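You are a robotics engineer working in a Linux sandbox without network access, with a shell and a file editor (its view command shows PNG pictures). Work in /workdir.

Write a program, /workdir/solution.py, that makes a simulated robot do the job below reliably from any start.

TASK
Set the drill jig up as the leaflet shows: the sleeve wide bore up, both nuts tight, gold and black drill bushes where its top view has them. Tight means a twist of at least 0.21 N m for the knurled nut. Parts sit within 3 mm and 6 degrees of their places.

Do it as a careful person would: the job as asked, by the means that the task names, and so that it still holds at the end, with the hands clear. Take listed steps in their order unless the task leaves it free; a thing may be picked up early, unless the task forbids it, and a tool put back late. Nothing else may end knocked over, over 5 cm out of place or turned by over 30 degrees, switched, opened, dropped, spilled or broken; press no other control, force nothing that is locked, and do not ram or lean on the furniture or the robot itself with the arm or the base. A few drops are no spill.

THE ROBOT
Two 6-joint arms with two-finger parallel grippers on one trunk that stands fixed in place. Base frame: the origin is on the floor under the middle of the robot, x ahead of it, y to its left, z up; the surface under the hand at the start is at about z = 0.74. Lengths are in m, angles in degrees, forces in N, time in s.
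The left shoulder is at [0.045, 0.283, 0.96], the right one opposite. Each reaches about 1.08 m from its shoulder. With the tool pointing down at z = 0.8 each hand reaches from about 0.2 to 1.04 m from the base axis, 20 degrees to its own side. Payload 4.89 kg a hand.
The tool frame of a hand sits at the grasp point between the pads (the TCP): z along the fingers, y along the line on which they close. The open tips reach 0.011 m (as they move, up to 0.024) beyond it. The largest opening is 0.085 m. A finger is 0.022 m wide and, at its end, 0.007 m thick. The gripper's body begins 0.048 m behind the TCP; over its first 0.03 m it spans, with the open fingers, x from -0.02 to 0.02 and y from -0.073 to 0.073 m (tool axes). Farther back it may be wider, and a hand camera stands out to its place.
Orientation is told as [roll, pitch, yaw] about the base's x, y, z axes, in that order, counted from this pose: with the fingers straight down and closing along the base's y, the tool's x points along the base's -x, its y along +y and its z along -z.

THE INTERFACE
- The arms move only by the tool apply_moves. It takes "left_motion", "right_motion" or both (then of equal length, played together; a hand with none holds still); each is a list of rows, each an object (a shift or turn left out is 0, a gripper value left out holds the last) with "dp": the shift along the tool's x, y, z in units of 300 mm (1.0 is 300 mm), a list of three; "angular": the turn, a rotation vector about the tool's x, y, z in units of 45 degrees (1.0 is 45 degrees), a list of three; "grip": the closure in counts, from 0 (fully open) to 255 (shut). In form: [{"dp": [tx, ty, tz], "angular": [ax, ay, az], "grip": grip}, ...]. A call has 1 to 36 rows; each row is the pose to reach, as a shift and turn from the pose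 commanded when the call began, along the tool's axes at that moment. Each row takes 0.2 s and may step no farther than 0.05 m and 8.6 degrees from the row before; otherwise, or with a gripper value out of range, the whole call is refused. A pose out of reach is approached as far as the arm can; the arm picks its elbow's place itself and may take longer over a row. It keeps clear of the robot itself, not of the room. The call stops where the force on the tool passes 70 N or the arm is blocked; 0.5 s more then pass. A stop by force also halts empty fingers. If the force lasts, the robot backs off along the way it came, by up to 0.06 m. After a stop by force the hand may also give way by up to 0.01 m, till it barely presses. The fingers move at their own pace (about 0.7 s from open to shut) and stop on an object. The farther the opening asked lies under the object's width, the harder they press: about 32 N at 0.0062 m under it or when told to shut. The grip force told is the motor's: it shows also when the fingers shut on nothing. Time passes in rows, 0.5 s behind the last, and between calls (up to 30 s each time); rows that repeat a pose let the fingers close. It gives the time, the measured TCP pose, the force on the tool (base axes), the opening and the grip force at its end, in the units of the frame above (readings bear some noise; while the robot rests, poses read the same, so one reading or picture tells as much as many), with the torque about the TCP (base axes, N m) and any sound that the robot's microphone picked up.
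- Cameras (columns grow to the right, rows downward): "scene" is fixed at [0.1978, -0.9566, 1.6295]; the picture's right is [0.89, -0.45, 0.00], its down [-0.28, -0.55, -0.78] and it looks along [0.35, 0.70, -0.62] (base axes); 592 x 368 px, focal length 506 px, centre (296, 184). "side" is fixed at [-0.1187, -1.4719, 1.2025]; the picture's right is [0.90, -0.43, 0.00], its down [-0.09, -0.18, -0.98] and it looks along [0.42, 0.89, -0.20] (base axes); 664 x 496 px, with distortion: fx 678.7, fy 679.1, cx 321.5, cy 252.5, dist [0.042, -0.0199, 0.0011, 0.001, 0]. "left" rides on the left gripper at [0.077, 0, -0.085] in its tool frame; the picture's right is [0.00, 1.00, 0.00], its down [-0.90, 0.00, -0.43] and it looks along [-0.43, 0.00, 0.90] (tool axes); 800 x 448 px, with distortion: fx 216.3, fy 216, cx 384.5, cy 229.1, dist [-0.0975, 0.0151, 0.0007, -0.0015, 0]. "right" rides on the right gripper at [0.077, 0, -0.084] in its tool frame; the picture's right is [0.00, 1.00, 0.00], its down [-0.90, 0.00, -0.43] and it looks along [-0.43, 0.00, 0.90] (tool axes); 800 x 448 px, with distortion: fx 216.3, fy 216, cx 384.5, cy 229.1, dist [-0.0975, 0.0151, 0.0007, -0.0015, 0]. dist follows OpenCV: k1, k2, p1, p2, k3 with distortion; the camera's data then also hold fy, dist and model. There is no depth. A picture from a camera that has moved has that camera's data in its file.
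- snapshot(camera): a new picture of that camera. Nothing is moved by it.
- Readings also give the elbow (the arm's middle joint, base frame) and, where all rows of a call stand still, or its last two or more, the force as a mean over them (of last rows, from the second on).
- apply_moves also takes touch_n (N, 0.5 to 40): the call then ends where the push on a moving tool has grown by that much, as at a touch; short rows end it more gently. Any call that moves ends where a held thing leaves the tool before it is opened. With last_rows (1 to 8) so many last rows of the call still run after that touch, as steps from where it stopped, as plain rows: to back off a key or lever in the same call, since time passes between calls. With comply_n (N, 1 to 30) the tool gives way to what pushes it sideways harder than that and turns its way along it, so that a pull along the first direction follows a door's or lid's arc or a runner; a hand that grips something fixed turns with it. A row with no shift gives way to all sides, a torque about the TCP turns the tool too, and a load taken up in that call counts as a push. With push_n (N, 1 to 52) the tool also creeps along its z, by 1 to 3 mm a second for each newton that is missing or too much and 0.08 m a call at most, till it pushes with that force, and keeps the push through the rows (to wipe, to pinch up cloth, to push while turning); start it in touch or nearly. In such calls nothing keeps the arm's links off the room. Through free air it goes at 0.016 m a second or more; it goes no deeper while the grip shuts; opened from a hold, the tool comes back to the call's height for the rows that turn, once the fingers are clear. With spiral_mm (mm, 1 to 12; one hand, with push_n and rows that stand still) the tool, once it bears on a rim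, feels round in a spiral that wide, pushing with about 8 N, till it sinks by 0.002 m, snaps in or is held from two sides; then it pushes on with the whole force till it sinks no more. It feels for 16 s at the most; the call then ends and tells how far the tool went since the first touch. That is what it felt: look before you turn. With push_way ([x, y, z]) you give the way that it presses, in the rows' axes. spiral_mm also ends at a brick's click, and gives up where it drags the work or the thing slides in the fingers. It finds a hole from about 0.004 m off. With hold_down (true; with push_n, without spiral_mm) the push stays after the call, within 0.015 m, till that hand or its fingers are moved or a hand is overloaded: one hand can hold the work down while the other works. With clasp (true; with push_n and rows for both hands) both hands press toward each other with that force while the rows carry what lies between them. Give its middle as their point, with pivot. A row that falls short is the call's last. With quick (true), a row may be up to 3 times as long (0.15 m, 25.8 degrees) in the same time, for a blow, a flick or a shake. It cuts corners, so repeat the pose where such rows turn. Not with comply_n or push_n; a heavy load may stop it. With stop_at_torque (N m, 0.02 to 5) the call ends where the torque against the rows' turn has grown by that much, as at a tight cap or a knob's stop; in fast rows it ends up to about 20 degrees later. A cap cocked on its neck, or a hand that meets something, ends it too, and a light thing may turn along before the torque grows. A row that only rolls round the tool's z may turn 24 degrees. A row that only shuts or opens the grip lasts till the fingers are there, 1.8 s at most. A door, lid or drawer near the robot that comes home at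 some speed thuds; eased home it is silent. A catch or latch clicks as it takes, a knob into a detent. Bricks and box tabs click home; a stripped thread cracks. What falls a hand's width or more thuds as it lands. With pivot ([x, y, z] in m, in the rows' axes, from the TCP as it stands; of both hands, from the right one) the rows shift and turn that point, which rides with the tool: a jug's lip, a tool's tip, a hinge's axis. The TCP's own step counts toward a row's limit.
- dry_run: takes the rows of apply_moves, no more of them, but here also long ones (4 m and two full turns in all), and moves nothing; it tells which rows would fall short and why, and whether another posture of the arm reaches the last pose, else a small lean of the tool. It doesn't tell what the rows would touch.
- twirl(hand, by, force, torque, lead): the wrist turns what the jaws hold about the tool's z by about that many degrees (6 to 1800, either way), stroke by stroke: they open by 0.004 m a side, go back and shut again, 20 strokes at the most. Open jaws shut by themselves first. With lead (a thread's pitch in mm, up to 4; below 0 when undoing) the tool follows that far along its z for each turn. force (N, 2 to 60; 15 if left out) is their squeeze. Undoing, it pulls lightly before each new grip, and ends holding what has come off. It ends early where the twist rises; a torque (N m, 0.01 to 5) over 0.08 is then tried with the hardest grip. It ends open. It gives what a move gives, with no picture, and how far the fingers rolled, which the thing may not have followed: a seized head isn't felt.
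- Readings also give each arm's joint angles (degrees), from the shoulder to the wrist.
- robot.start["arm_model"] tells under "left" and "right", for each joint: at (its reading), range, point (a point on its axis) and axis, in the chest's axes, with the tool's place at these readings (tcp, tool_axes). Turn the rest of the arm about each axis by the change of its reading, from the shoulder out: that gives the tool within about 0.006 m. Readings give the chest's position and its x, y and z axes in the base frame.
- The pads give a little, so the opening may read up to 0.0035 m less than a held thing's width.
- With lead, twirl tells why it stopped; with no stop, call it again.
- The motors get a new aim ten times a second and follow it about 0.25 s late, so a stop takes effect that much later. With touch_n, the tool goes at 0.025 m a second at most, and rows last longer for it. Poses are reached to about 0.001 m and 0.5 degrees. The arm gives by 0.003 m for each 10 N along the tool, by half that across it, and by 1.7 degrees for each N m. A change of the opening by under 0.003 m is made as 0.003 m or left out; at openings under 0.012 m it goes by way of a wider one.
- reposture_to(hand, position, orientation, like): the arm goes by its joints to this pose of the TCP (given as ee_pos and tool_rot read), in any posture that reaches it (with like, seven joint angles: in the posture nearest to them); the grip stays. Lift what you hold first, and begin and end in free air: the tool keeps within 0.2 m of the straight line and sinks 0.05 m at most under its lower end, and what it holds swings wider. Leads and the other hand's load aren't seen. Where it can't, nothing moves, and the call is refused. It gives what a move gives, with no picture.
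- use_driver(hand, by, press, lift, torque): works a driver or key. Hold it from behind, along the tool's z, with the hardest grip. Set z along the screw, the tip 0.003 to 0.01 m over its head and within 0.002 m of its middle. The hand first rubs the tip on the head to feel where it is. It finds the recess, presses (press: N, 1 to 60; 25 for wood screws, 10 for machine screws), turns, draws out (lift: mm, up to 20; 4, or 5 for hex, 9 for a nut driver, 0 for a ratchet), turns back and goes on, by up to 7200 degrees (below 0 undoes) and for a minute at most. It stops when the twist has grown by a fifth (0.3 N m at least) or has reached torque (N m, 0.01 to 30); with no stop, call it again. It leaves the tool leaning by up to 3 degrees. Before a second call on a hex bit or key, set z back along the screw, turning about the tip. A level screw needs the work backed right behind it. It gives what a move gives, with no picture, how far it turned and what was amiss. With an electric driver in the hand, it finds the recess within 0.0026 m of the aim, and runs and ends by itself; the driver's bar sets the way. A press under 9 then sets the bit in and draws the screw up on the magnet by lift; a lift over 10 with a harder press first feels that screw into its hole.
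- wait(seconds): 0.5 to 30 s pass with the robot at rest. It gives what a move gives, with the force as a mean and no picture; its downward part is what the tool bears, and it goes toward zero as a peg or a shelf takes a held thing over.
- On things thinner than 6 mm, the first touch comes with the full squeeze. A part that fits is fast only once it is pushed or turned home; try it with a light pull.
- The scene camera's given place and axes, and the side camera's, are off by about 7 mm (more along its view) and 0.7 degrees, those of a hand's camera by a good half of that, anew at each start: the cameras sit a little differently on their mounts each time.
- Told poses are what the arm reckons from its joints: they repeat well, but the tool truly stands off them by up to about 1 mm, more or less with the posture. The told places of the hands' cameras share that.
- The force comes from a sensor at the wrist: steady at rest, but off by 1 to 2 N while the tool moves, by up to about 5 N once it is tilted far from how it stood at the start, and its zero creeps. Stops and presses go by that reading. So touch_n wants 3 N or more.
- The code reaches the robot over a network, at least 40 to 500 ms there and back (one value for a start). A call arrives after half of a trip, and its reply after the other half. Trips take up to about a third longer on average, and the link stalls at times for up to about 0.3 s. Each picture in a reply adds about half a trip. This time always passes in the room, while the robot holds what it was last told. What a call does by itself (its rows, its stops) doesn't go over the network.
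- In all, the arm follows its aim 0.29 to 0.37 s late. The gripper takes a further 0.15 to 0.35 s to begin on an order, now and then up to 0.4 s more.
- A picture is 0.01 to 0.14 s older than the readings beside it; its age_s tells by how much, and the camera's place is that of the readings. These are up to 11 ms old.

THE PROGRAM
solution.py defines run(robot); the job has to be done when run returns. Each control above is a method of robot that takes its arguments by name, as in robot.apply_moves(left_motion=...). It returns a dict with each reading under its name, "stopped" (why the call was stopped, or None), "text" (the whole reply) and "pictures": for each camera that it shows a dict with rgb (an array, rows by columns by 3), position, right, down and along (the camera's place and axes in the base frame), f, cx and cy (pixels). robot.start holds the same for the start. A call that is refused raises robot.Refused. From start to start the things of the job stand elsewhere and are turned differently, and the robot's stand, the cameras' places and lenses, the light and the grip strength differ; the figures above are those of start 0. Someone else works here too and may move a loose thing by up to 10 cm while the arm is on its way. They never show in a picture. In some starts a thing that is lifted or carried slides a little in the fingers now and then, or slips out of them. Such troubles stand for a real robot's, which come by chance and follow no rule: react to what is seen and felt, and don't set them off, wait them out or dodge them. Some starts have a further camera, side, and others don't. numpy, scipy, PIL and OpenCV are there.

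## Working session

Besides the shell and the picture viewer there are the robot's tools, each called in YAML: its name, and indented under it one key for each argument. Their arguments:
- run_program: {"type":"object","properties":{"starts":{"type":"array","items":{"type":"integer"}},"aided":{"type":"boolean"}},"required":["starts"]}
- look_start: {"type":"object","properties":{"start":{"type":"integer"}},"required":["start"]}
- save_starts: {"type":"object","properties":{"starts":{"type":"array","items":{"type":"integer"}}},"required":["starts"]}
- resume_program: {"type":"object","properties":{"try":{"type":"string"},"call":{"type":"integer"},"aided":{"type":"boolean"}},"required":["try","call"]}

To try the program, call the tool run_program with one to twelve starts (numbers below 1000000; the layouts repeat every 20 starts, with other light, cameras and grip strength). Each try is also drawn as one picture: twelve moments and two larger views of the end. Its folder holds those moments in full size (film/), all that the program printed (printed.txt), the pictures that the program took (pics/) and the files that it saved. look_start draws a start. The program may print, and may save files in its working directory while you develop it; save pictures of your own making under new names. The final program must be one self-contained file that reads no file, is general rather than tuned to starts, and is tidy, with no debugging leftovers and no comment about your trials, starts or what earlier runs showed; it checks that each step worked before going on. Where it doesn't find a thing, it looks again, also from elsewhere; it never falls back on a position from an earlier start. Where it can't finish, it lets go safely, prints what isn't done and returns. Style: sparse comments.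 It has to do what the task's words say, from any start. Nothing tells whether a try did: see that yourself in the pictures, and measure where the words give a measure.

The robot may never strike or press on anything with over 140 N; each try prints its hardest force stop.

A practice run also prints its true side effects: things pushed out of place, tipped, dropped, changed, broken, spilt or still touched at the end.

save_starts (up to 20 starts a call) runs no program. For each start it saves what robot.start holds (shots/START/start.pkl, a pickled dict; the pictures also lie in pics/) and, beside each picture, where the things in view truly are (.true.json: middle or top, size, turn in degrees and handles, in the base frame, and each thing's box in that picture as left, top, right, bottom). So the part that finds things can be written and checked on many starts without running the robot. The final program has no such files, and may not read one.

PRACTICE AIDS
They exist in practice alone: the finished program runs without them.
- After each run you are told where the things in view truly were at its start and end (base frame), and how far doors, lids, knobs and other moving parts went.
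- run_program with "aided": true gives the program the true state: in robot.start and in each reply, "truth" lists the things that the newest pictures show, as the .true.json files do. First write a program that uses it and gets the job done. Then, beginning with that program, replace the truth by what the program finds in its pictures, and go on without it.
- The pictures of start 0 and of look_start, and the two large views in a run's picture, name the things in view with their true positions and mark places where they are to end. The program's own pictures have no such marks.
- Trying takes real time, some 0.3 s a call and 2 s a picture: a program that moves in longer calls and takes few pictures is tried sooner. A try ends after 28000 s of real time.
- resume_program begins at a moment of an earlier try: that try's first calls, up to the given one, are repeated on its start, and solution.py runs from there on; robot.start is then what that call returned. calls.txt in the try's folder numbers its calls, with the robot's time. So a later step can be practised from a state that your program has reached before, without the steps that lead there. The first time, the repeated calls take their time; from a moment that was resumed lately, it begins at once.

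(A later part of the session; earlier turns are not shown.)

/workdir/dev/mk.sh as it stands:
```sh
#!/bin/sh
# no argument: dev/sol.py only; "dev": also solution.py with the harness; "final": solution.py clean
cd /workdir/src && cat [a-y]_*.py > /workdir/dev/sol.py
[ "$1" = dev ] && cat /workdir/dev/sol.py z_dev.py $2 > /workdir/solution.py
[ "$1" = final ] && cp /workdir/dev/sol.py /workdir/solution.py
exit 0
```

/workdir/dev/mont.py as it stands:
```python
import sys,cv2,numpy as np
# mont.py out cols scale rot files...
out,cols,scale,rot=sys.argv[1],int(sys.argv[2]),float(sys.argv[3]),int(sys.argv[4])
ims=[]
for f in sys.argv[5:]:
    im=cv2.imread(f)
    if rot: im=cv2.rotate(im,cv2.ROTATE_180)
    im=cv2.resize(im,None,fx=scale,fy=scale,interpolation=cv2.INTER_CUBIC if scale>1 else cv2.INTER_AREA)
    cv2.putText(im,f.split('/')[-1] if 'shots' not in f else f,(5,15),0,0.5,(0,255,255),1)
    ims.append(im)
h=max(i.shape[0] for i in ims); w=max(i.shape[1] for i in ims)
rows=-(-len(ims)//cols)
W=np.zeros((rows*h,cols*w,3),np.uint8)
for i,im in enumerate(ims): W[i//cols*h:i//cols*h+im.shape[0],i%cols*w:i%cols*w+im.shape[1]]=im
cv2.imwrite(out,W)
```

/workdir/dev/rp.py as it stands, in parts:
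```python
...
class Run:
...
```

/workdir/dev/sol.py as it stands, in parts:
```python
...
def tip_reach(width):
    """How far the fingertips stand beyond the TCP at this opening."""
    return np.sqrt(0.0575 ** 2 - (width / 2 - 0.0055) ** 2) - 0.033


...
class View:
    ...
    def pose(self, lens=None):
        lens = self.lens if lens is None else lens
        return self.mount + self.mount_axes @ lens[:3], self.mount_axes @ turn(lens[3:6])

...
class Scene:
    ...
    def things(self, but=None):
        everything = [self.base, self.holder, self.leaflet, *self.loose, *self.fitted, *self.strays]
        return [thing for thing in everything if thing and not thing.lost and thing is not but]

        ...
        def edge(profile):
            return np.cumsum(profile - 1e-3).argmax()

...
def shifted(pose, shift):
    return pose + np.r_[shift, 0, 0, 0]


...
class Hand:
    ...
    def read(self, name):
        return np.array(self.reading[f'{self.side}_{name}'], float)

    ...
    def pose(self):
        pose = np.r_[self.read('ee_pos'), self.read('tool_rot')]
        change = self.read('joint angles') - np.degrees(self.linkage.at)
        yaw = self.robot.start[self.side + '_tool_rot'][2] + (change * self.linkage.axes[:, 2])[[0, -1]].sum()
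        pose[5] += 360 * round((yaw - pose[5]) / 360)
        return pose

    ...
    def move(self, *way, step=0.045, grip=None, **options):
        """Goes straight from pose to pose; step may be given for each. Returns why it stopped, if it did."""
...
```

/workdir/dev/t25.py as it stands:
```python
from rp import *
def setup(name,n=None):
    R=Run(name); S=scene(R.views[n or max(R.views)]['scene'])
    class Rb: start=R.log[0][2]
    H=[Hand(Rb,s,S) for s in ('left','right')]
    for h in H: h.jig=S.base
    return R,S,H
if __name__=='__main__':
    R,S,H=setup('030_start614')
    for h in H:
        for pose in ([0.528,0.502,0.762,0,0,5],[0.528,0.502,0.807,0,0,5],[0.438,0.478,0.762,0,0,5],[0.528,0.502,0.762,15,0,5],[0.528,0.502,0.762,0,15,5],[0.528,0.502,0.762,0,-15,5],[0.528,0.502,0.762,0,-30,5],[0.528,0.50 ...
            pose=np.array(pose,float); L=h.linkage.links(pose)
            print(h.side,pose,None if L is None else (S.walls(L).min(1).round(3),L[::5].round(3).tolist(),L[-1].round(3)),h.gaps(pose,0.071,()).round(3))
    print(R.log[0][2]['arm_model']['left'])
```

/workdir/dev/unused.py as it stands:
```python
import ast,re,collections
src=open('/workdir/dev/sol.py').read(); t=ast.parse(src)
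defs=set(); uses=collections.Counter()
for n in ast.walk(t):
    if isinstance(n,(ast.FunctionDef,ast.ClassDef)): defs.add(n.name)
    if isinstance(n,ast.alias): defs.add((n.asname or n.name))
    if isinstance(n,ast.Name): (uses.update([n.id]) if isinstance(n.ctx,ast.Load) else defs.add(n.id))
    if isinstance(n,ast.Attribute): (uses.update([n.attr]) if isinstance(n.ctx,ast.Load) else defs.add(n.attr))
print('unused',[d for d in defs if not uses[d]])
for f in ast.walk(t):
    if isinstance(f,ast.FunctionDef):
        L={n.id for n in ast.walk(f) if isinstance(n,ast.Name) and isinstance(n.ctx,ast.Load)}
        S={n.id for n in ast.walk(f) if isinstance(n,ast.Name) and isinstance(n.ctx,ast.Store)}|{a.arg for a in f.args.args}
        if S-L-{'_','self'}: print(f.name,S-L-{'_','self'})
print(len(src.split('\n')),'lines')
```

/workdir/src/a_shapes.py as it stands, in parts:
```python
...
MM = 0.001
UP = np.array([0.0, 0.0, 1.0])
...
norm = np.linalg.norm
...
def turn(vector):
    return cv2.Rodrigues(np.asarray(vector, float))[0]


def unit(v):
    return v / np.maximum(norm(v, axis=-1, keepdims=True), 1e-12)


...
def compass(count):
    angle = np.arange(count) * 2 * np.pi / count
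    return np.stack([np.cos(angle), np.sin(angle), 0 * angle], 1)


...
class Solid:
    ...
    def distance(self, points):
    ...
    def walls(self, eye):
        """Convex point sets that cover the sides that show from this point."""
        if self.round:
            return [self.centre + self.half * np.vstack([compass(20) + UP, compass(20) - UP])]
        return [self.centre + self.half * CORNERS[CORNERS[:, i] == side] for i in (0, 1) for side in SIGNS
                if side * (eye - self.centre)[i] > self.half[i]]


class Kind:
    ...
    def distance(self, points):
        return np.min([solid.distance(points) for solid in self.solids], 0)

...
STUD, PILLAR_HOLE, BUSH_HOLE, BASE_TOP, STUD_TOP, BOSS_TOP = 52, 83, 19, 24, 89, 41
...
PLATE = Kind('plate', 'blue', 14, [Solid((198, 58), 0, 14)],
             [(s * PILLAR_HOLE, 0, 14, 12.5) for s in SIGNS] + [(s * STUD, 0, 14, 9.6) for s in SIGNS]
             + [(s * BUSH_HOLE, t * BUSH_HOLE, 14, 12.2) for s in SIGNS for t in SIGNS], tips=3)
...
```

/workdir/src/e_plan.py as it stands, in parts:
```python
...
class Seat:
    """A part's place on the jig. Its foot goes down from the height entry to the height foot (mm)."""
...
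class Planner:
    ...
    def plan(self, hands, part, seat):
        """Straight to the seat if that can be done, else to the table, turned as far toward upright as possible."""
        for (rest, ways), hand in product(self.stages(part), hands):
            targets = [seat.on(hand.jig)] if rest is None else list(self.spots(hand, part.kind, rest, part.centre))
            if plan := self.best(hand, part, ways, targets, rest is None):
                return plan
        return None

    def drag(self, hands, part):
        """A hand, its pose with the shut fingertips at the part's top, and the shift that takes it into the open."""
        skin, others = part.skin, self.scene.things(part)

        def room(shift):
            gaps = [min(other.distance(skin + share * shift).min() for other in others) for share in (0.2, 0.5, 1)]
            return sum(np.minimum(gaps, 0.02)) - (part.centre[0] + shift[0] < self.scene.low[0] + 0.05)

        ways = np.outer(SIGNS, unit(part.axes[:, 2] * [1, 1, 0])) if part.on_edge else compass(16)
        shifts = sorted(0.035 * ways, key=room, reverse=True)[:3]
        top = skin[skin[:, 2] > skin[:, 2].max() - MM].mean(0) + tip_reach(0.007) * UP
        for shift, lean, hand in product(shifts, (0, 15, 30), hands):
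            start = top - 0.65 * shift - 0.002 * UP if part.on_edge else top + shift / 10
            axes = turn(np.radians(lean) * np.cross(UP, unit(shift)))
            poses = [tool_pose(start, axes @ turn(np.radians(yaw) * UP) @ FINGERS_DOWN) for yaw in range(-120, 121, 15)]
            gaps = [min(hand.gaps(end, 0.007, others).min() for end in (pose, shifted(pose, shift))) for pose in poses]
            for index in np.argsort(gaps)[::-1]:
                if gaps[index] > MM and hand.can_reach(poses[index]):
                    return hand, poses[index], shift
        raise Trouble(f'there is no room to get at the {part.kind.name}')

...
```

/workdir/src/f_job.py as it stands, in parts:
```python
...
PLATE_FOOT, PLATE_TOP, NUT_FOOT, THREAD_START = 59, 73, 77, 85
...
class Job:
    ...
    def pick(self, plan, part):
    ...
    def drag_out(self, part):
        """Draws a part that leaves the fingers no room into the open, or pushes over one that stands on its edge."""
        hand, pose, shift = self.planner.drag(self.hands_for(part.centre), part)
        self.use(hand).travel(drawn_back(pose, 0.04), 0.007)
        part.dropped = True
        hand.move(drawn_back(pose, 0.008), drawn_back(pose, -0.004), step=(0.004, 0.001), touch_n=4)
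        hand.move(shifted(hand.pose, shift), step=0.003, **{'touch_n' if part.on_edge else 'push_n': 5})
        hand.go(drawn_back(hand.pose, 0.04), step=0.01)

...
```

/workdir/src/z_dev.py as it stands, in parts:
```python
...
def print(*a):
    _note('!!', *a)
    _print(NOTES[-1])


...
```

```bash
cd /workdir; cat src/a_shapes.py; cat src/c_scene.py
```

```text
"""Sets the drill jig up as its leaflet shows, guided by the two hand cameras and by touch."""
from collections import namedtuple
from contextlib import suppress
from functools import cache, cached_property, partial
from itertools import islice, product

import cv2
import numpy as np
from scipy.ndimage import gaussian_filter1d, maximum_filter
from scipy.optimize import least_squares
from scipy.spatial.transform import Rotation

MM = 0.001
UP = np.array([0.0, 0.0, 1.0])
UPRIGHT, LYING, INVERTED = np.eye(3), np.array([[0.0, 0, 1], [0, 1, 0], [-1, 0, 0]]), np.diag([-1.0, 1, -1])
SIGNS = (-1, 1)
CORNERS = np.array(list(product(SIGNS, repeat=3)))
norm = np.linalg.norm


class Trouble(Exception):
    """A step that did not work and may be tried again."""


class Unfinished(Exception):
    """The job can't be taken any further."""


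def turn(vector):
    return cv2.Rodrigues(np.asarray(vector, float))[0]


def unit(v):
    return v / np.maximum(norm(v, axis=-1, keepdims=True), 1e-12)


def ramp(x, low, high):
    return np.clip((x - low) / (high - low), 0, 1)


def grid(xs, ys, z):
    x, y = np.meshgrid(xs, ys, indexing='ij')
    return np.stack([x, y, np.zeros_like(x) + z], -1)


def compass(count):
    angle = np.arange(count) * 2 * np.pi / count
    return np.stack([np.cos(angle), np.sin(angle), 0 * angle], 1)


# ---------------------------------------------------------------- shapes

class Solid:
    """A box, or a round bar or tube along z. Sizes are given in mm."""

    def __init__(self, width, bottom, top, bore=0, at=(0, 0)):
        self.round = np.isscalar(width)
        self.half = np.r_[np.broadcast_to(width, 2), top - bottom] * MM / 2
        self.centre = np.r_[at, (bottom + top) / 2] * MM
        self.bore = bore * MM / 2

    def distance(self, points):
        x, y, z = np.moveaxis(np.abs(points - self.centre), -1, 0)
        if self.round:
            radius = np.hypot(x, y)
            x, y = radius - self.half[0], (self.bore - radius if self.bore else radius - 1)
        else:
            x, y = x - self.half[0], y - self.half[1]
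        z = z - self.half[2]
        outside = np.sqrt(np.maximum(x, 0) ** 2 + np.maximum(y, 0) ** 2 + np.maximum(z, 0) ** 2)
        return outside + np.minimum(np.maximum(np.maximum(x, y), z), 0)

    def skin(self, step):
        """Points on the faces of the box round this solid."""
        axes = [np.linspace(-1, 1, int(np.ceil(2 * h / step)) + 1) for h in self.half]
        points = np.stack(np.meshgrid(*axes), -1).reshape(-1, 3)
        return self.centre + self.half * points[np.abs(points).max(1) == 1]

    def walls(self, eye):
        """Convex point sets that cover the sides that show from this point."""
        if self.round:
            return [self.centre + self.half * np.vstack([compass(20) + UP, compass(20) - UP])]
        return [self.centre + self.half * CORNERS[CORNERS[:, i] == side] for i in (0, 1) for side in SIGNS
                if side * (eye - self.centre)[i] > self.half[i]]


class Kind:
    """A sort of thing. Its first solid is the one that is gripped; its origin is at half its height.

    circles, under: the round edges that face up and down, as x, y, z and diameter. tips: where the fingers end.
    tilts: those at which it can rest on a level top."""

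    def __init__(self, name, material, height, solids, circles=(), under=(), tips=None, tilts=(0,)):
        self.name, self.material, self.solids, self.tilts = name, material, solids, tilts
        self.two_way = 180 not in tilts
        self.half = height * MM / 2
        for solid in solids:
            solid.centre[2] -= self.half
        self.body = solids[0]
        self.width = 2 * self.body.half[1]
        self.reach = max(norm(np.abs(s.centre) + s.half) for s in solids)
        self.circles = [(np.array([x, y, z]) * MM - self.half * UP, d * MM / 2, face)
                        for face, edges in ((1, circles), (-1, under)) for x, y, z, d in edges]
        self.tips = None if tips is None else tips * MM - self.half

    def distance(self, points):
        return np.min([solid.distance(points) for solid in self.solids], 0)

    @cached_property
    def surface(self):
        """Evenly spread points, their normals and the area that each stands for."""
        step = MM if self.body.round else 2 * MM
        box = np.r_[self.body.half[:2], self.half]
        points = np.stack(np.meshgrid(*[np.arange(step / 2 - h, h, step) for h in box]), -1).reshape(-1, 3)
        depth = self.distance(points)
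        points = points[(depth <= 0) & (depth > -step)]
        count = min(len(points), 900)
        area = len(points) * (step / MM) ** 2 / count
        points = points[np.random.default_rng(0).permutation(len(points))[:count]]
        normals = unit(np.stack([self.distance(points + e) - self.distance(points - e) for e in np.eye(3) * 1e-4], 1))
        return points - self.distance(points)[:, None] * normals, normals, area

    @cached_property
    def outline(self):
        """Points on the edges, their normals, whether they face up or down, and the number of their edge."""
        edges = []
        for centre, radius, face in self.circles:
            ways = compass(int(np.clip(radius / MM * 3, 14, 48)))
            edges += [(centre + radius * way, way, face, len(edges)) for way in ways]
        if not self.body.round:
            edges += [(self.body.centre + self.body.half * (way + UP + along * np.cross(UP, way)), way, 1, len(edges))
                      for way in compass(4) for along in np.linspace(-0.92, 0.92, 20)]
        points, normals, faces, numbers = map(np.array, zip(*edges))
        return points, normals, faces, np.unique(numbers, return_inverse=True)[1]

    def rests(self, leaning=False):
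        """The ways it can rest, or also lean, on a level top: for each tilt its axes and the height of its origin."""
        for tilt in sorted({*self.tilts, *(20, 35, 51, 74, 90, 110, 130, 150) * leaning}):
            if tilt <= 90 or not self.two_way:
                sin, cos = np.sin(np.radians(tilt)), np.cos(np.radians(tilt))
                height = max(s.half[0] * sin + s.half[2] * abs(cos) - s.centre[2] * cos for s in self.solids)
                count = 1 if tilt in (0, 180) else 8 if tilt == 90 and self.two_way else 16
                turns = [turn(way * np.radians(tilt)) for way in compass(16)[:count]]
                yield turns, height
                if leaning and tilt == 90 and self.half > 0.03:
                    yield turns, height + 0.022  # as a bridge from the holder to the base


STUD, PILLAR_HOLE, BUSH_HOLE, BASE_TOP, STUD_TOP, BOSS_TOP = 52, 83, 19, 24, 89, 41
BASE = Kind('base', 'green', BASE_TOP,
            [Solid((210, 100), 0, BASE_TOP), Solid(46, BASE_TOP, BOSS_TOP)]
            + [Solid(8, BASE_TOP, STUD_TOP, at=(s * STUD, 0)) for s in SIGNS],
            [(s * PILLAR_HOLE, 0, BASE_TOP, 12.4) for s in SIGNS] + [(s * STUD, 0, STUD_TOP, 6.2) for s in SIGNS])
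HOLDER = Kind('holder', 'wood', 20,
              [Solid((170, 95), 0, 20)] + [Solid((6, 30), 20, 28, at=(u, 23.5)) for u in (22, 62)],
              [(u, -22.5, 20, 13.4) for u in (-60, -20, 20, 60)])
PLATE = Kind('plate', 'blue', 14, [Solid((198, 58), 0, 14)],
             [(s * PILLAR_HOLE, 0, 14, 12.5) for s in SIGNS] + [(s * STUD, 0, 14, 9.6) for s in SIGNS]
             + [(s * BUSH_HOLE, t * BUSH_HOLE, 14, 12.2) for s in SIGNS for t in SIGNS], tips=3)
SLEEVE = Kind('sleeve', 'steel', 35, [Solid(68, 0, 35, 60), Solid(68, 0, 20, 46.6)],
              [(0, 0, 35, 67), (0, 0, 20, 46.6)], [(0, 0, 0, 67), (0, 0, 0, 46.6)], tips=10, tilts=(0, 90, 180))
PILLAR = Kind('pillar', 'steel', 68, [Solid(12, 0, 68)], [(0, 0, 68, 9.2)], tips=46, tilts=(0, 90))
SPACER = Kind('spacer', 'black', 35, [Solid(22, 0, 35, 10)], [(0, 0, 35, 21.5), (0, 0, 35, 10)], tips=15, tilts=(0, 90))
WASHER = Kind('washer', 'steel', 4, [Solid(23, 0, 4, 9)], [(0, 0, 4, 22.5), (0, 0, 4, 9)],
              [(0, 0, 0, 22.5), (0, 0, 0, 9)], tips=-1.5)
NUT = Kind('nut', 'steel', 19, [Solid(30, 8, 19, 8), Solid(17, 0, 12, 8)], [(0, 0, 19, 29), (0, 0, 19, 8)],
           [(0, 0, 8, 29), (0, 0, 0, 8)], tips=7, tilts=(0, 51, 90, 180))
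GOLD_BUSH, BLACK_BUSH = (
    Kind(colour + ' bush', colour, 26, [Solid(19, 14, 26, 6), Solid(12, 0, 20, 6)], [(0, 0, 26, 18), (0, 0, 26, 6)],
         [(0, 0, 14, 18), (0, 0, 0, 6)], tips=15.5, tilts=(0, 74, 90, 180)) for colour in ('gold', 'black'))
LEAFLET = Kind('leaflet', 'paper', 4, [Solid((300, 420), -190, 4, at=(150, 0))])  # the board with its stand
LEAFLET_LEAN = np.radians(62)


class Thing:
    def __init__(self, kind, centre, axes):
        self.kind, self.centre, self.axes = kind, np.array(centre, float), np.array(axes, float)
        self.lost, self.dropped, self.quality = False, False, 0.0

    def world(self, points):
        return points @ self.axes.T + self.centre

    def local(self, points):
        return (points - self.centre) @ self.axes

    def distance(self, points):
        return self.kind.distance(self.local(points))

    def moved(self, change):
        return Thing(self.kind, self.centre + change[:3], turn(change[3:]) @ self.axes)

    def adopt(self, other):
        self.centre, self.axes, self.quality = other.centre.copy(), other.axes, other.quality
        self.lost = self.dropped = False
        if self.kind.two_way and self.axes[2, 2] < 0:
            self.axes = self.axes * [1, -1, -1]

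    def near(self, other, margin=0.0):
        return norm(self.centre - other.centre) < self.kind.reach + other.kind.reach + margin

    @property
    def tilt(self):
        return np.degrees(np.arccos(np.clip(self.axes[2, 2], -1, 1)))

    @property
    def leans(self):
        return 5 < self.tilt % 90 < 85

    @property
    def on_edge(self):
        return self.kind is WASHER and self.tilt > 60

    @property
    def span(self):
        """Its width along y, which for a thing in the tool's axes is the width between the fingers."""
        return 2 * self.kind.half if abs(self.axes[1, 2]) > 0.9 else self.kind.width

    @property
    def skin(self):
        return self.world(self.kind.surface[0])


def unseen(kind):
    thing = Thing(kind, [np.nan] * 3, np.eye(3))
    thing.lost = True
    return thing

# ---------------------------------------------------------------- the table and what is on it

GROUPS = ([SLEEVE], [SPACER, GOLD_BUSH, BLACK_BUSH], [NUT, PILLAR, WASHER])
SEARCHED = ('steel', 'black', 'gold')
ON_TOP = np.array([0.005, 0.005, 0, 0, 0, 0.1])
IN_SPACE = np.array([0.005, 0.005, 0.005, 0.2, 0.2, 0.2])
IN_FINGERS = np.array([0.006, 0.0007, 0.006, 0, 0.1, 0])


class Scene:
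    def __init__(self):
        self.level = 0.74
        self.low, self.high = np.array([0.4, -0.45]), np.array([0.7, 0.45])
        self.base = self.holder = self.leaflet = None
        self.loose, self.fitted, self.strays = [], [], []
        self.doubts = []  # places where a part did not show again or could not be gripped

    def bare(self):
        return grid(np.linspace(self.low[0] + 0.03, self.low[0] + 0.38, 20),
                    np.linspace(self.low[1] + 0.03, self.high[1] - 0.03, 50), self.level)

    def things(self, but=None):
        everything = [self.base, self.holder, self.leaflet, *self.loose, *self.fitted, *self.strays]
        return [thing for thing in everything if thing and not thing.lost and thing is not but]

    def misses(self, thing):
        return sum(norm(thing.centre - place) < 0.012 for place in self.doubts)

    def shows(self, part, views):
        return Match(part, views, self.things(part)).looks > 1.2

    def floor(self, points):
        """The height of the level top under each point."""
        height = self.level + BOSS_TOP * MM * (norm((points - self.base.centre)[..., :2], axis=-1) < 0.023)
        for slab in self.things():
            if slab.kind in (BASE, HOLDER, PLATE) and slab.tilt < 3:
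                local = (points - slab.centre)[..., :2] @ slab.axes[:2, :2]
                over = np.all(np.abs(local) < slab.kind.body.half[:2], -1)
                height = np.where(over, np.maximum(height, slab.centre[2] + slab.kind.half), height)
        return height

    def walls(self, points):
        """How far the points are from the table top and from whatever stands round the table."""
        x, y, z = points.T
        return np.array([z - self.level, self.high[1] - y, y - self.low[1] + 0.15, self.high[0] + 0.06 - x])

    def find_base(self, views):
        images = [view.maps['green'] for view in views]
        base, score = find_slab(BASE, views, images, (0.25, -0.4), (0.95, 0.4), self.level)
        if score < 0.6:
            raise Trouble("the jig's base is not in sight")
        return Thing(BASE, base.centre, base.axes * ([1, 1, 1] if base.axes[1, 0] > 0 else [-1, -1, 1]))

    def survey_room(self, views):
        """Finds the table's edges and the leaflet."""
        step = 0.004
        xs = self.base.centre[0] + np.arange(-0.4, 0.5, step)
        ys = self.base.centre[1] + np.arange(-0.9, 0.9, step)
        images = [np.dstack([view.maps['table'], view.maps['paper']]) for view in views]
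        table, paper = np.moveaxis(top_down(views, images, grid(xs, ys, self.level))[0], -1, 0)

        def edge(profile):
            return np.cumsum(profile - 1e-3).argmax()

        ahead, middle = np.searchsorted(xs, self.base.centre[0]), len(ys) // 2
        across = table[ahead - 40:ahead + 30].mean(0)
        near = ahead - edge(table[ahead::-1, middle - 100:middle + 100].mean(1))
        self.low = np.array([xs[near], ys[middle - edge(across[middle::-1])]])
        self.high = np.array([xs[ahead] + 0.36, ys[middle + edge(across[middle:])]])

        behind = (xs > xs[ahead] + 0.1)[:, None] & (np.abs(ys - ys[middle]) < 0.45)
        white = cv2.morphologyEx(((paper > 0.3) & behind).astype(np.uint8), cv2.MORPH_CLOSE, np.ones((3, 3)))
        white = white.any(0) * white.argmax(0)
        x, y = xs[white[white > 0]], ys[white > 0]
        lines = [(np.abs(x - slope * (y - ys[middle]) - offset) < 1.2 * step)
                 for slope in np.linspace(-0.3, 0.3, 41) for offset in xs[ahead + 30:ahead + 80]]
        foot = max(lines, key=np.sum)
        if foot.sum() * step < 0.3:
            raise Trouble('the leaflet is not in sight')
        slope, offset = np.polyfit(y[foot], x[foot], 1)
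        centre = ys[np.argmax([np.sum(0.215 > np.abs(y[foot] - at)) - abs(at - np.median(y[foot])) for at in ys])]
        self.leaflet = Thing(LEAFLET, [slope * centre + offset, centre, self.level],
                             turn(-np.arctan(slope) * UP) @ turn([0, -LEAFLET_LEAN, 0]))

    def top_view(self, view):
        """Finds the plate in the leaflet's view from above: its middle on the board and its scale."""
        board = grid(np.arange(0, 0.3, MM), np.arange(-0.21, 0.21, MM), 0)
        blue = (view.sample(view.maps['blue'], self.leaflet.world(board)) > 0.1).astype(np.uint8)
        shapes = []
        for contour in cv2.findContours(blue, cv2.RETR_EXTERNAL, cv2.CHAIN_APPROX_NONE)[0]:
< truncated lines 318-323 >
...ot shapes:
            raise Trouble("the leaflet's top view is not in sight")
        return max(shapes, key=lambda shape: shape[0])[1:]

    def read_bushes(self, view):
        """The bush for each hole, by the signs of the hole's place ahead and to the left."""
        middle, scale = self.top_view(view)
        warmth = {}
        for signs in product(SIGNS, SIGNS):
            head = middle + scale * (np.r_[signs, 0] * BUSH_HOLE * MM + compass(16) * 6.5 * MM)
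            red, _, blue = np.median(view.sample(view.rgb, self.leaflet.world(head)), 0)
            warmth[signs] = (red - blue) / (red + blue + 10)
        order = sorted(warmth, key=warmth.get)
        if warmth[order[2]] - warmth[order[1]] < 0.15:
            raise Trouble("the bushes in the leaflet's top view are not clear")
        return dict(zip(order, (BLACK_BUSH, BLACK_BUSH, GOLD_BUSH, GOLD_BUSH)))

    def unexplained(self, view, known):
        """The view's maps, less what is off the table or belongs to a known thing."""
        on_table = view.hits(self.level * UP, np.eye(3))
        keep = np.all((on_table[..., :2] > self.low + 0.004) & (on_table[..., :2] < self.high + [0.05, -0.004]), -1)
        keep = view.mask(keep & view.passes(self.leaflet, [0.004, 0.025, 0.002], on_table + self.level * UP))
        maps = {name: np.minimum(view.maps[name], keep) for name in (*SEARCHED, 'blue', 'wood')}
        for thing in known:
            self.explain(thing, view, maps)
        return maps

    def explain(self, thing, view, maps):
        """Takes a thing's round solids out of the maps, and the shaded sides of its boxes."""
        eye = thing.local(view.pose()[0])
        for name in {'black', 'steel', thing.kind.material} & set(SEARCHED):
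            walls = [thing.world(wall) for solid in thing.kind.solids if solid.round or name == 'black'
                     for wall in solid.walls(eye)]
            cover, limit = view.cover(walls), 0
            for part in self.fitted:
                # Parts may fall into the sleeve or onto the plate, where what lies lower explains nothing.
                if part.kind is SLEEVE and thing.kind in (BASE, SLEEVE) and name == 'black':
                    mouth = view.cover([part.world(SLEEVE.body.bore * compass(20) + SLEEVE.half * UP)])
                    limit = -view.maps['steel'] * mouth
                elif part.kind is PLATE and part.near(thing):
                    top = np.array([-np.inf, -np.inf, part.centre[2] + PLATE.half])
                    cover &= ~view.cover([part.world(PLATE.body.half * np.maximum(CORNERS, [-1, -1, 1]))])
                    cover |= view.cover(np.maximum(wall, top) for wall in walls if wall[:, 2].max() > top[2] + MM)
            maps[name] = np.where(cover, np.minimum(maps[name], limit), maps[name])

    def holder_places(self):
        if self.holder.lost:
            return []
        holes = product((-0.06, -0.02, 0.02, 0.06), (-0.0225, 0.0225))
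        places = [(PILLAR, u, v, 0.029) for u, v in holes if min(u, v) < 0]
        places += [(WASHER, u, 0.0235, 0.020) for u in (0.022, 0.062)]
        return [Thing(kind, self.holder.world(np.array(place)), UPRIGHT) for kind, *place in places]

    def track(self, slab, views, low, high):
        """Follows the holder or the plate, if the views show its place."""
        others = [thing for thing in self.things(slab) if thing.kind in (BASE, SLEEVE)]
        if not slab.lost:
            if sum(view.sample(view.clear, slab.world(slab.kind.outline[0])).mean() for view in views) < 1.2:
                return
            fit, share = fit_edges(slab, views, ON_TOP, (4, 2, 1.5), others)
            if share > 0.6 and slab.tilt < 1:
                return slab.adopt(fit)
        maps = {view: self.unexplained(view, ()) for view in views}
        images = [maps[view][slab.kind.material] for view in views]
        for rise in (0, 0.02, 0.05, 0.08) if slab.kind is PLATE else (0,):
            guess, score = find_slab(slab.kind, views, images, low - 0.03, high + 0.03, self.level + rise)
            if score < 0.5:
                continue
            fit, share = fit_edges(guess, views, ON_TOP, (4, 2, 1.5), others)
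            if slab.kind is PLATE and (rise or share < 0.75):
                match = Match(guess, views, others)
                for _ in range(2):
                    match = match.climb(moves_of(match.thing, True), maps, self.level)
                leaning, better = fit_edges(match.thing, views, IN_SPACE, (5, 3, 2, 1.5), others)
                if rise or better > share + 0.1:
                    fit, share = leaning, better
            if share > 0.55:
                return slab.adopt(fit)
        slab.lost = True

    def update(self, views, low, high, seated):
        """Updates the loose things between these corners. seated: the parts looked for, as they'd sit on the jig."""
        low, high = np.maximum(low, self.low), np.minimum(high, self.high)
        for slab in (self.holder, *self.loose):
            if slab.kind in (HOLDER, PLATE):
                self.track(slab, views, low, high)

        def within(thing):
            return np.all((thing.centre[:2] > low) & (thing.centre[:2] < high))

        self.strays = [thing for thing in self.strays if not within(thing)]
        parts = [part for part in self.loose
                 if part.kind is not PLATE and (part.lost or within(part) and self.shows(part, views))]
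        known = [thing for thing in self.things(self.leaflet) if thing not in parts]
        places = [place for place in (*seated, *self.holder_places(), *parts) if within(place) and not place.lost]
        found = Scan(self, views, known, {part.kind for part in seated}).run(low, high, places)
        for part in list(parts):
            same = [f for f in found if f.kind is part.kind and norm(f.centre - part.centre) < 0.012]
            if same and not part.lost:
                part.adopt(same[0])
                found.remove(same[0])
                parts.remove(part)
            elif not part.lost:
                part.lost = True
                self.doubts.append(part.centre)

        def way(part, find):
            return np.nan_to_num(norm((find.centre - part.centre)[:2]))

        def doubt(part, find):
            return way(part, find) + 0.2 * self.misses(find) - 0.5 * find.quality + find.tilt / 900

        for part, find in sorted(product(parts, found), key=lambda pair: doubt(*pair)):
            reach = norm(high - low) if find.quality > 0.5 else np.clip(find.quality, 0.04, 0.2)
            if part.lost and find in found and find.kind is part.kind and way(part, find) < reach:
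                part.adopt(find)
                found.remove(find)
        self.strays += [f for f in found if f.quality > 0.7 and f.kind is not PILLAR]
        for part in self.loose:
            if part.kind is SLEEVE and not part.lost and within(part) and abs(part.axes[2, 2]) > 0.97:
                self.tell_ends(part, views)

    @staticmethod
    def tell_ends(sleeve, views):
        """Tells by the height of the narrow bore's rim which end of the standing sleeve is up."""
        wide, narrow = (fit_edges(Thing(SLEEVE, sleeve.centre, axes), views, ON_TOP, (3, 2, 1.5))[1]
                        for axes in (UPRIGHT, INVERTED))
        if abs(wide - narrow) > 0.1:
            sleeve.axes = UPRIGHT if wide > narrow else INVERTED


class Scan:
    """One search for the small parts, in whichever way they stand or lie."""
    STEP, RISE, PAD = 2.5 * MM, 4 * MM, 16

    def __init__(self, scene, views, known, sought):
        self.scene, self.views, self.known, self.sought, self.found = scene, views, known, sought, []
        self.maps = {view: scene.unexplained(view, known) for view in views}

    def run(self, low, high, places):
        margin = self.PAD * self.STEP
        points = grid(*[np.arange(a - margin, b + margin, self.STEP) for a, b in zip(low, high)], 0)
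        points[..., 2] = self.scene.floor(points)
        images = [np.dstack([self.maps[view][name] for name in SEARCHED]) for view in self.views]
        layers = (top_down(self.views, images, points + height * UP) for height in np.arange(0, 0.077, self.RISE))
        volume = np.array([np.moveaxis(mean * (count > 1.5)[..., None], -1, 0) for mean, count in layers])
        points = points[self.PAD:-self.PAD, self.PAD:-self.PAD]
        for kinds in GROUPS:
            resting = [self.settle(seed) for kind in kinds for seed in self.seeds(kind, volume, points)
                       if self.has_room(seed, 0.006)]
            held = []
            for place in places:
                if place.kind in kinds and not self.has_room(place, MM):
                    match = Match(place, self.views, self.known).climb(np.eye(6)[:2] * MM, self.maps)
                    held += [match] if norm(match.thing.centre - place.centre) < 0.005 else []
                elif place.kind in kinds:
                    resting.append(self.settle(place))
            for least in (0.45, 0.25):
                self.accept(resting, held, least)
            self.untangle([thing for thing in self.found if thing.kind in kinds])
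        return self.found

    def untangle(self, things):
        """Parts that touch are fitted once more, each with the others taken as given."""
        for thing in things:
            if any(other is not thing and other.distance(thing.skin).min() < MM for other in self.found):
                self.found.remove(thing)
                self.known.remove(thing)
                self.maps = {view: self.scene.unexplained(view, self.known) for view in self.views}
                self.accept([], [self.reconsider(Match(thing, self.views, self.known))], 0.25)

    def seeds(self, kind, volume, points):
        surface, normals, _ = kind.surface
        rows, columns = points.shape[:2]
        for turns, height in kind.rests(kind in self.sought):
            scores = []
            for axes in turns:
                top = (surface @ axes.T)[normals @ axes[2] > 0.7][:60] + height * UP
                cells = np.round(top / [self.STEP, self.STEP, self.RISE]).astype(int) + [self.PAD, self.PAD, 0]
                scores.append(np.mean([volume[k, SEARCHED.index(kind.material), i:i + rows, j:j + columns]
                                       for i, j, k in cells], 0))
            score, which = np.max(scores, 0), np.argmax(scores, 0)
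            peaks = np.argwhere((score == maximum_filter(score, 9)) & (score > 0.05))
            for i, j in sorted(peaks, key=lambda at: -score[tuple(at)])[:10]:
                yield Thing(kind, points[i, j] + height * UP, turns[which[i, j]])

    def settle(self, thing):
        return Match(thing, self.views, self.known).climb(moves_of(thing, False), self.maps)

    def has_room(self, thing, overlap=0.003):
        skin = thing.skin
        _, aside, before = self.scene.leaflet.local(thing.centre)
        return ((before > 0 or abs(aside) > LEAFLET.body.half[1] + 0.015)
                and not any(thing.kind is other.kind is SLEEVE for other in self.known)
                and self.scene.floor(thing.centre + 0.004 * compass(4)).max() < thing.centre[2]
                and all(other.distance(skin).min() > -overlap for other in self.known if other.near(thing)))

    def steady(self, thing):
        """Whether the thing's middle is over the points on which it rests."""
        skin = thing.skin
        gaps = np.min([skin[:, 2] - self.scene.level] + [o.distance(skin) for o in self.known if o.near(thing)], 0)
        feet = (skin - thing.centre)[gaps < max(gaps.min(), 0) + 0.003, :2] / MM
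        return cv2.pointPolygonTest(cv2.convexHull(feet.astype(np.float32)), (0, 0), True) > -3

    def evidence(self, match):
        return match.explained(self.maps) * (0.92 if match.thing.leans else 1)

    def on_edges(self, thing, spread=ON_TOP / 8):
        others = [other for other in self.known if other.near(thing, 0.04)]
        return fit_edges(thing, self.views, spread, (6, 4, 2, 1.5), others)

    def reconsider(self, match, rivals=()):
        """Tries every part of that material, in every way it can rest, on the same spot, and lets the edges decide."""
        thing = match.thing
        spot = np.r_[thing.centre[:2], self.scene.floor(thing.centre)]
        group = next(kinds for kinds in GROUPS if thing.kind in kinds)
        rivals = [rival for rival in rivals if norm(rival.thing.centre - thing.centre) < thing.kind.reach]
        rivals += [self.settle(Thing(kind, spot + height * UP, axes)) for kind in group
                   if kind.material == thing.kind.material for turns, height in kind.rests() for axes in turns[::2]]
        rivals = sorted([match] + [rival for rival in rivals if rival.looks > 1], key=self.evidence, reverse=True)
        trials = []
        for rival in rivals:
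            if len(trials) < 15 and all(norm(rival.thing.skin - other.thing.skin, axis=1).max() > MM
                                        for other, _ in trials if other.thing.kind is rival.thing.kind):
                trials.append((rival, self.on_edges(rival.thing)[1]))
                for spread in (ON_TOP, IN_SPACE) * bool(rival.thing.leans):
                    fit, share = self.on_edges(rival.thing, spread)
                    trials.append((Match(fit, self.views, self.known), share))
        verdicts = [(0, match)]
        for trial, share in trials:
            if self.has_room(trial.thing) and trial.thing.skin[:, 2].min() > self.scene.level - 0.002:
                score = max(self.evidence(trial), 0) * trial.quality(self.maps) * max(share, 0.4)
                verdicts.append((score if self.steady(trial.thing) else 0.6 * score, trial))
        return max(verdicts, key=lambda verdict: verdict[0])[1]

    def accept(self, free, held, least):
        """Takes the matches that explain most first. The held ones sit in a hole or on a stud."""
        bonus = {match: 1.4 * 0.6 ** self.scene.misses(match.thing) for match in held}
        while good := [m for m in free + held if m.quality(self.maps) > least and m.looks > 1]:
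            best = max(good, key=lambda m: self.evidence(m) * bonus.get(m, 1))
            if best in held:
                held.remove(best)
            else:
                free.remove(best)
                if not self.has_room(best.thing):
                    continue
                if best.quality(self.maps) < 0.75 or best.thing.leans or self.on_edges(best.thing)[1] < 0.7:
                    best = self.reconsider(best, free)
            best.thing.quality = best.quality(self.maps)
            if best.thing.kind not in (PILLAR, SPACER):
                # Shadows and other dark or shiny things have the colour, but not the round edges.
                best.thing.quality *= ramp(self.on_edges(best.thing)[1], 0.15, 0.55)
            self.found.append(best.thing)
            self.known.append(best.thing)
            for view in self.views:
                self.scene.explain(best.thing, view, self.maps[view])
```

```bash
cd /workdir/dev; cat > t26.py <<'EOF'
from t25 import *
R,S,H=setup('030_start614')
print('low',S.low,'high',S.high,'base',S.base.centre)
for t in S.things(): print(t.kind.name,t.centre.round(3),np.degrees(np.arctan2(t.axes[1,0],t.axes[0,0])).round(),round(t.tilt))
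EOF
python3 t26.py; ls ../runs/030_start614 | head -30; tail -30 ../runs/030_start614/printed.txt; cat rp.py | head -60
```

```text
low [ 0.25069368 -0.58571167] high [0.84669368 0.60628833] base [0.48669368 0.01028833 0.75174458]
base [0.487 0.01  0.752] 90.0 0
holder [ 0.436 -0.268  0.75 ] -76.0 0
leaflet [ 0.713 -0.034  0.74 ] -6.0 62
plate [0.528 0.502 0.747] 6.0 0
washer [ 0.474 -0.323  0.77 ] 0.0 0
washer [ 0.464 -0.284  0.77 ] 0.0 0
nut [ 0.292 -0.206  0.749] 0.0 0
nut [ 0.602 -0.307  0.749] 0.0 0
black bush [ 0.636 -0.058  0.753] 0.0 0
gold bush [ 0.281 -0.096  0.753] 0.0 0
gold bush [ 0.567 -0.111  0.753] 0.0 0
black bush [ 0.599 -0.152  0.753] 0.0 0
sleeve [0.487 0.01  0.781] 90.0 0
pillar [ 0.487 -0.073  0.782] 90.0 0
pillar [0.487 0.093 0.782] 90.0 0
spacer [ 0.487 -0.042  0.781] 90.0 0
spacer [0.487 0.062 0.781] 90.0 0
calls.txt
film
film.png
log.pkl
notes.txt
pics
printed.txt
solution.py
#71 172s !! Trying again: the sleeve slipped from the fingers.
#171 382s !! Trying again: the spacer slipped from the fingers.
#201 442s !! Trying again: the spacer slipped from the fingers.
#237 507s !! Trying again: the fingers did not get round the plate.
#249 525s !! Trying again: there is no room to get at the plate.
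#256 543s !! Trying again: there is no room to get at the plate.
#283 621s !! Trying again: there is no room to get at the plate.
#310 703s !! Trying again: there is no room to get at the plate.
#337 779s !! Trying again: there is no room to get at the plate.
#364 857s !! Trying again: there is no room to get at the plate.
#391 940s !! Trying again: there is no room to get at the plate.
#418 1015s !! Trying again: there is no room to get at the plate.
#445 1092s !! Trying again: there is no room to get at the plate.
#472 1178s !! Trying again: there is no room to get at the plate.
#499 1258s !! Trying again: there is no room to get at the plate.
#526 1336s !! Trying again: there is no room to get at the plate.
#553 1429s !! Trying again: there is no room to get at the plate.
#580 1502s !! Trying again: there is no room to get at the plate.
#607 1575s !! Trying again: there is no room to get at the plate.
#634 1661s !! Trying again: there is no room to get at the plate.
#661 1736s !! Trying again: there is no room to get at the plate.
#688 1818s !! Trying again: there is no room to get at the plate.
#715 1907s !! Trying again: there is no room to get at the plate.
#718 1921s !! Not done, because a step failed again and again. Still to fit: plate, washer, washer, nut, nut, black bush, gold bush, gold bush, black bush.
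#722 1929s end
import sys; sys.path.insert(0,'/workdir/dev')
from sol import *
import sol,pickle,glob,os
KINDS={k.name:k for k in vars(sol).values() if isinstance(k,Kind)}
def th(t):
    if not t: return None
    T=Thing(KINDS[t[0]],t[1],t[2]); T.lost,T.dropped,T.quality=t[3:]; return T
def scene(d):
    S=Scene(); S.level,S.low,S.high=d['level'],d['low'],d['high']
    S.base,S.holder,S.leaflet=th(d['base']),th(d['holder']),th(d['leaflet'])
    for k in ('loose','fitted','strays'): setattr(S,k,[th(t) for t in d[k]])
    return S
class Run:
    def __init__(s,name):
        s.name=name; d=pickle.load(open(f'/workdir/runs/{name}/log.pkl','rb')); s.log,s.ev,s.views=d['log'],d['ev'],d['views']
        fs=sorted([f for f in glob.glob(f'/workdir/runs/{name}/pics/*.png') if not os.path.basename(f).startswith('000_')],key=lambda f:int(os.path.basename(f).split('_')[0]))
        ns=[i for i,e in enumerate(s.log) if e[0]=='snapshot']
        s.files=dict(zip(ns[::-1],fs[::-1]))
    def rgb(s,n): return cv2.imread(s.files[n])[...,::-1]
    def view(s,n):
        v=s.views[n]; c=Camera(); c.lens=v['lens']; c.casts=list(v['casts'])
        p=dict(s.log[n][2]['pictures'][v['side']]); p['rgb']=s.rgb(n)
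        V=View(p,c,(v['pose'][:3],tool_axes(v['pose'])),v['width'],scene(v['scene'])); V.n=n; V.width=v['width']; V.side=v['side']; return V
    def truth(s,n): return s.log[n][2].get('truth') or []
if __name__=='__main__':
    R=Run(sys.argv[1]); os.system(f'python3 /workdir/dev/mont.py /workdir/dev/m.png {sys.argv[2]} {sys.argv[3]} 0 '+' '.join(R.files[int(n)] for n in sys.argv[4:]))
```

```bash
cd /workdir && python3 - <<'EOF'
import re
p='src/e_plan.py'; s=open(p).read()
a=s.index('    def drag(self, hands, part):'); b=s.index('            axes = turn(np.radians(lean)')
s=s[:a]+'''    def drag(self, hands, part):
        """A hand, its pose with the shut fingertips on or behind the part, and the shift that takes it into the open."""
        scene, skin, others = self.scene, part.skin, self.scene.things(part)

        def room(shift):
            gaps = [min(other.distance(skin + share * shift).min() for other in others) for share in (0.2, 0.5, 1)]
            end = part.centre + shift
            return sum(np.minimum(gaps, 0.02)) - 0.2 * norm(end - scene.base.centre) - (end[0] < scene.low[0] + 0.05)

        sides = unit((part.axes.T[2:] if part.on_edge else part.axes.T[:2]) * [1, 1, 0])
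        ways = np.vstack([sides, -sides]) if part.pushed else compass(16)
        shifts = sorted(max(0.035, part.kind.width) * ways, key=room, reverse=True)[:3]
        crest = skin[skin[:, 2] > skin[:, 2].max() - MM]
        top = crest.mean(0) + tip_reach(0.007) * UP
        for shift, lean, hand in product(shifts, (0, 15, 30), hands):
            behind = ((top - crest) @ unit(shift)).max() + 0.021
            start = top - behind * unit(shift) - 0.002 * UP if part.pushed else top + shift / 10
'''+s[b:]
open(p,'w').write(s)
p='src/a_shapes.py'; s=open(p).read()
s=s.replace('''    @property
    def span(self):''','''    @property
    def pushed(self):
        """Whether it is better shifted from behind than drawn along by its top."""
        return self.on_edge or self.kind is PLATE

    @property
    def span(self):''')
open(p,'w').write(s)
p='src/f_job.py'; s=open(p).read()
s=s.replace('''        hand.move(shifted(hand.pose, shift), step=0.003, **{'touch_n' if part.on_edge else 'push_n': 5})
''','''        force = {'touch_n' if part.pushed else 'push_n': 15 if part.kind is PLATE else 5}
        hand.move(shifted(hand.pose, shift), step=0.003, **force)
''')
s=s.replace('"""Draws a part that leaves the fingers no room into the open, or pushes over one that stands on its edge."""','"""Shifts a part that leaves the hand no room into the open, or pushes over one that stands on its edge."""')
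open(p,'w').write(s)
EOF
dev/mk.sh; cd dev; cat > t26.py <<'EOF'
from t25 import *
import time
R,S,H=setup('030_start614')
P=Planner(S); plate=[t for t in S.loose if t.kind is PLATE][0]
seat=Seat(PLATE,0,0,PLATE_FOOT,STUD_TOP)
for yaw in (6,30,60,90,120,150):
  for c in ((0.528,0.502),(0.528,0.53),(0.35,0.53),(0.66,0.5),(0.528,0.45)):
    plate.centre[:2]=c; plate.axes=turn(np.radians(yaw)*UP)
    if S.walls(plate.skin)[1].min()<0.0: continue
    out=[]
    for i in range(4):
        t=time.time()
        pl=P.plan(H,plate,seat)
        if pl: out.append(('plan',pl.hand.side,pl.seated,pl.pick.round(2)[3:].tolist())); break
        try: h,pose,shift=P.drag(H,plate)
        except Trouble as e: out.append(str(e)); break
        out.append((h.side,pose.round(3).tolist(),shift.round(3).tolist()))
        plate.centre+=shift*0.8
    print(yaw,c,out,flush=True)
EOF
python3 t26.py
```

```text
6 (0.528, 0.502) [('left', [0.523, 0.551, 0.776, 3.454, -29.819, 89.08], [0.006, -0.058, -0.0]), ('plan', 'left', True, [0.0, 0.0, 6.0])]
6 (0.528, 0.53) [('left', [0.523, 0.579, 0.776, 3.454, -29.819, 89.08], [0.006, -0.058, -0.0]), ('plan', 'left', True, [0.0, -30.0, 6.0])]
6 (0.35, 0.53) [('plan', 'left', False, [0.0, 0.0, 6.0])]
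6 (0.66, 0.5) [('left', [0.655, 0.549, 0.776, 3.454, -29.819, 89.08], [0.006, -0.058, -0.0]), ('plan', 'left', True, [-0.0, -15.0, 6.0])]
6 (0.528, 0.45) [('plan', 'left', True, [0.0, 0.0, 6.0])]
30 (0.528, 0.502) [('plan', 'left', True, [0.0, -15.0, 30.0])]
30 (0.528, 0.53) [('plan', 'left', True, [0.0, -30.0, 30.0])]
30 (0.35, 0.53) [('plan', 'right', True, [0.0, -30.0, 30.0])]
30 (0.66, 0.5) [('plan', 'left', True, [0.0, -30.0, 30.0])]
30 (0.528, 0.45) [('plan', 'left', True, [0.0, 0.0, 30.0])]
60 (0.528, 0.502) [('plan', 'left', True, [0.0, -15.0, 60.0])]
60 (0.66, 0.5) [('plan', 'left', True, [0.0, -15.0, 60.0])]
60 (0.528, 0.45) [('plan', 'left', True, [0.0, 0.0, 60.0])]
90 (0.528, 0.502) [('plan', 'left', True, [0.0, -15.0, 90.0])]
90 (0.66, 0.5) [('plan', 'left', True, [0.0, -15.0, 90.0])]
90 (0.528, 0.45) [('plan', 'left', True, [0.0, 0.0, 90.0])]
120 (0.528, 0.502) [('plan', 'left', True, [0.0, 15.0, -60.0])]
120 (0.66, 0.5) [('plan', 'left', True, [0.0, 15.0, -60.0])]
120 (0.528, 0.45) [('plan', 'left', True, [0.0, 0.0, -60.0])]
150 (0.528, 0.502) [('plan', 'left', True, [-0.0, 30.0, -30.0])]
150 (0.528, 0.53) [('plan', 'left', False, [-0.0, 50.0, -30.0])]
150 (0.35, 0.53) [('plan', 'left', True, [-0.0, 30.0, -30.0])]
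150 (0.66, 0.5) [('plan', 'left', True, [-0.0, 30.0, -30.0])]
150 (0.528, 0.45) [('plan', 'left', True, [0.0, 0.0, -30.0])]
```

```bash
cd /workdir && awk 'length>120' dev/sol.py; python3 dev/unused.py; dev/mk.sh dev
```

```text
        """A hand, its pose with the shut fingertips on or behind the part, and the shift that takes it into the open."""
unused ['_', '__init__']
1774 lines
```

run_program:
  starts: [614]
  aided: true

```text
start 614: the program ran to its end; ended at 1145 s after 410 calls; force stops 0; side effects: none; picture: runs/031_start614/film.png
truly, at the start (base frame, m): undrilled steel sleeve middle [0.401, 0.185, 0.757], turned 165.0 degrees; jig plate middle [0.438, 0.478, 0.747], turned -175.0 degrees; guide pillar middle [0.444, -0.205, 0.779], turned -76.0 degrees; spacer middle [0.54, 0.165, 0.757], turned -136.0 degrees; thick washer middle [0.465, -0.284, 0.77], turned -76.0 degrees; guide pillar middle [0.453, -0.243, 0.779], turned -76.0 degrees; spacer middle [0.288, 0.116, 0.757], turned 0.0 degrees; thick washer middle [0.475, -0.323, 0.77], turned -76.0 degrees; drill bush middle [0.568, -0.112, 0.753], turned -13.0 degrees; drill bush middle [0.282, -0.097, 0.753], turned 16.0 degrees; drill bush middle [0.636, -0.059, 0.753], turned 149.0 degrees; drill bush middle [0.599, -0.152, 0.753], turned 96.0 degrees; knurled nut middle [0.293, -0.206, 0.75], turned -13.0 degrees; knurled nut middle [0.603, -0.307, 0.75], turned -24.0 degrees; jig parts holder middle [0.436, -0.268, 0.754], turned -76.0 degrees; g clamp middle [0.827, 0.43, 0.753], turned -78.0 degrees
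truly, at the end (base frame, m): undrilled steel sleeve middle [0.487, 0.01, 0.781], turned 165.0 degrees; jig plate middle [0.487, 0.011, 0.806], turned -90.0 degrees; guide pillar middle [0.487, -0.073, 0.782], turned -76.0 degrees; spacer middle [0.488, -0.042, 0.781], turned -106.0 degrees; thick washer middle [0.487, -0.041, 0.815], turned -16.0 degrees; guide pillar middle [0.487, 0.093, 0.782], turned -77.0 degrees; spacer middle [0.488, 0.062, 0.781], turned -31.0 degrees; thick washer middle [0.487, 0.062, 0.815], turned -16.0 degrees; drill bush middle [0.468, 0.03, 0.812], turned 47.0 degrees; drill bush middle [0.506, -0.008, 0.812], turned 16.0 degrees; drill bush middle [0.468, -0.008, 0.812], turned 149.0 degrees; drill bush middle [0.506, 0.03, 0.812], turned 81.0 degrees; knurled nut middle [0.487, -0.042, 0.826], turned -41.0 degrees; knurled nut middle [0.487, 0.062, 0.826], turned -41.0 degrees
#258 700s !! The nut took a twist of 0.34 N m.
#302 937s !! The nut took a twist of 0.33 N m.
#319 968s !! The nut took a twist of 0.35 N m.
#410 1145s end
```

```bash
cd /workdir/dev; cat > t27.py <<'EOF'
from rp import *
import sys
for name in ('030_start614','031_start614'):
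    R=Run(name); last=None
    for n,e in enumerate(R.log):
        tr=e[2].get('truth') if isinstance(e[2],dict) else None
        for t in tr or []:
            if 'plate' in t.get('name',''):
                c=np.round(t.get('middle') or t.get('top'),3).tolist()
                if c!=last: print(name,n,e[0],c); last=c
EOF
python3 t27.py | head -40; sed -n 228,250p ../runs/030_start614/calls.txt | cut -c1-220
```

```text
228 493.7 s snapshot
229 495.8 s apply_moves
230 496.0 s snapshot
231 498.2 s apply_moves
232 499.5 s apply_moves
233 499.8 s snapshot
234 501.3 s apply_moves
235 502.7 s apply_moves
236 503.9 s apply_moves
237 506.6 s apply_moves
238 508.4 s wait
239 510.2 s wait
240 513.1 s apply_moves
241 514.2 s apply_moves
242 516.3 s apply_moves
243 516.5 s snapshot
244 518.6 s apply_moves
245 518.9 s snapshot
246 522.8 s apply_moves
247 523.0 s snapshot
248 525.1 s apply_moves
249 525.4 s snapshot
250 533.8 s waitTraceback (most recent call last):
  File "/workdir/dev/t27.py", line 9, in <module>
    c=np.round(t.get('middle') or t.get('top'),3).tolist()
      ~~~~~~~~^^^^^^^^^^^^^^^^^^^^^^^^^^^^^^^^^^^
    return _wrapfunc(a, 'round', decimals=decimals, out=out)
    return _wrapit(obj, method, *args, **kwds)
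    result = getattr(arr, method)(*args, **kwds)
TypeError: unsupported operand type(s) for *: 'NoneType' and 'float'
```

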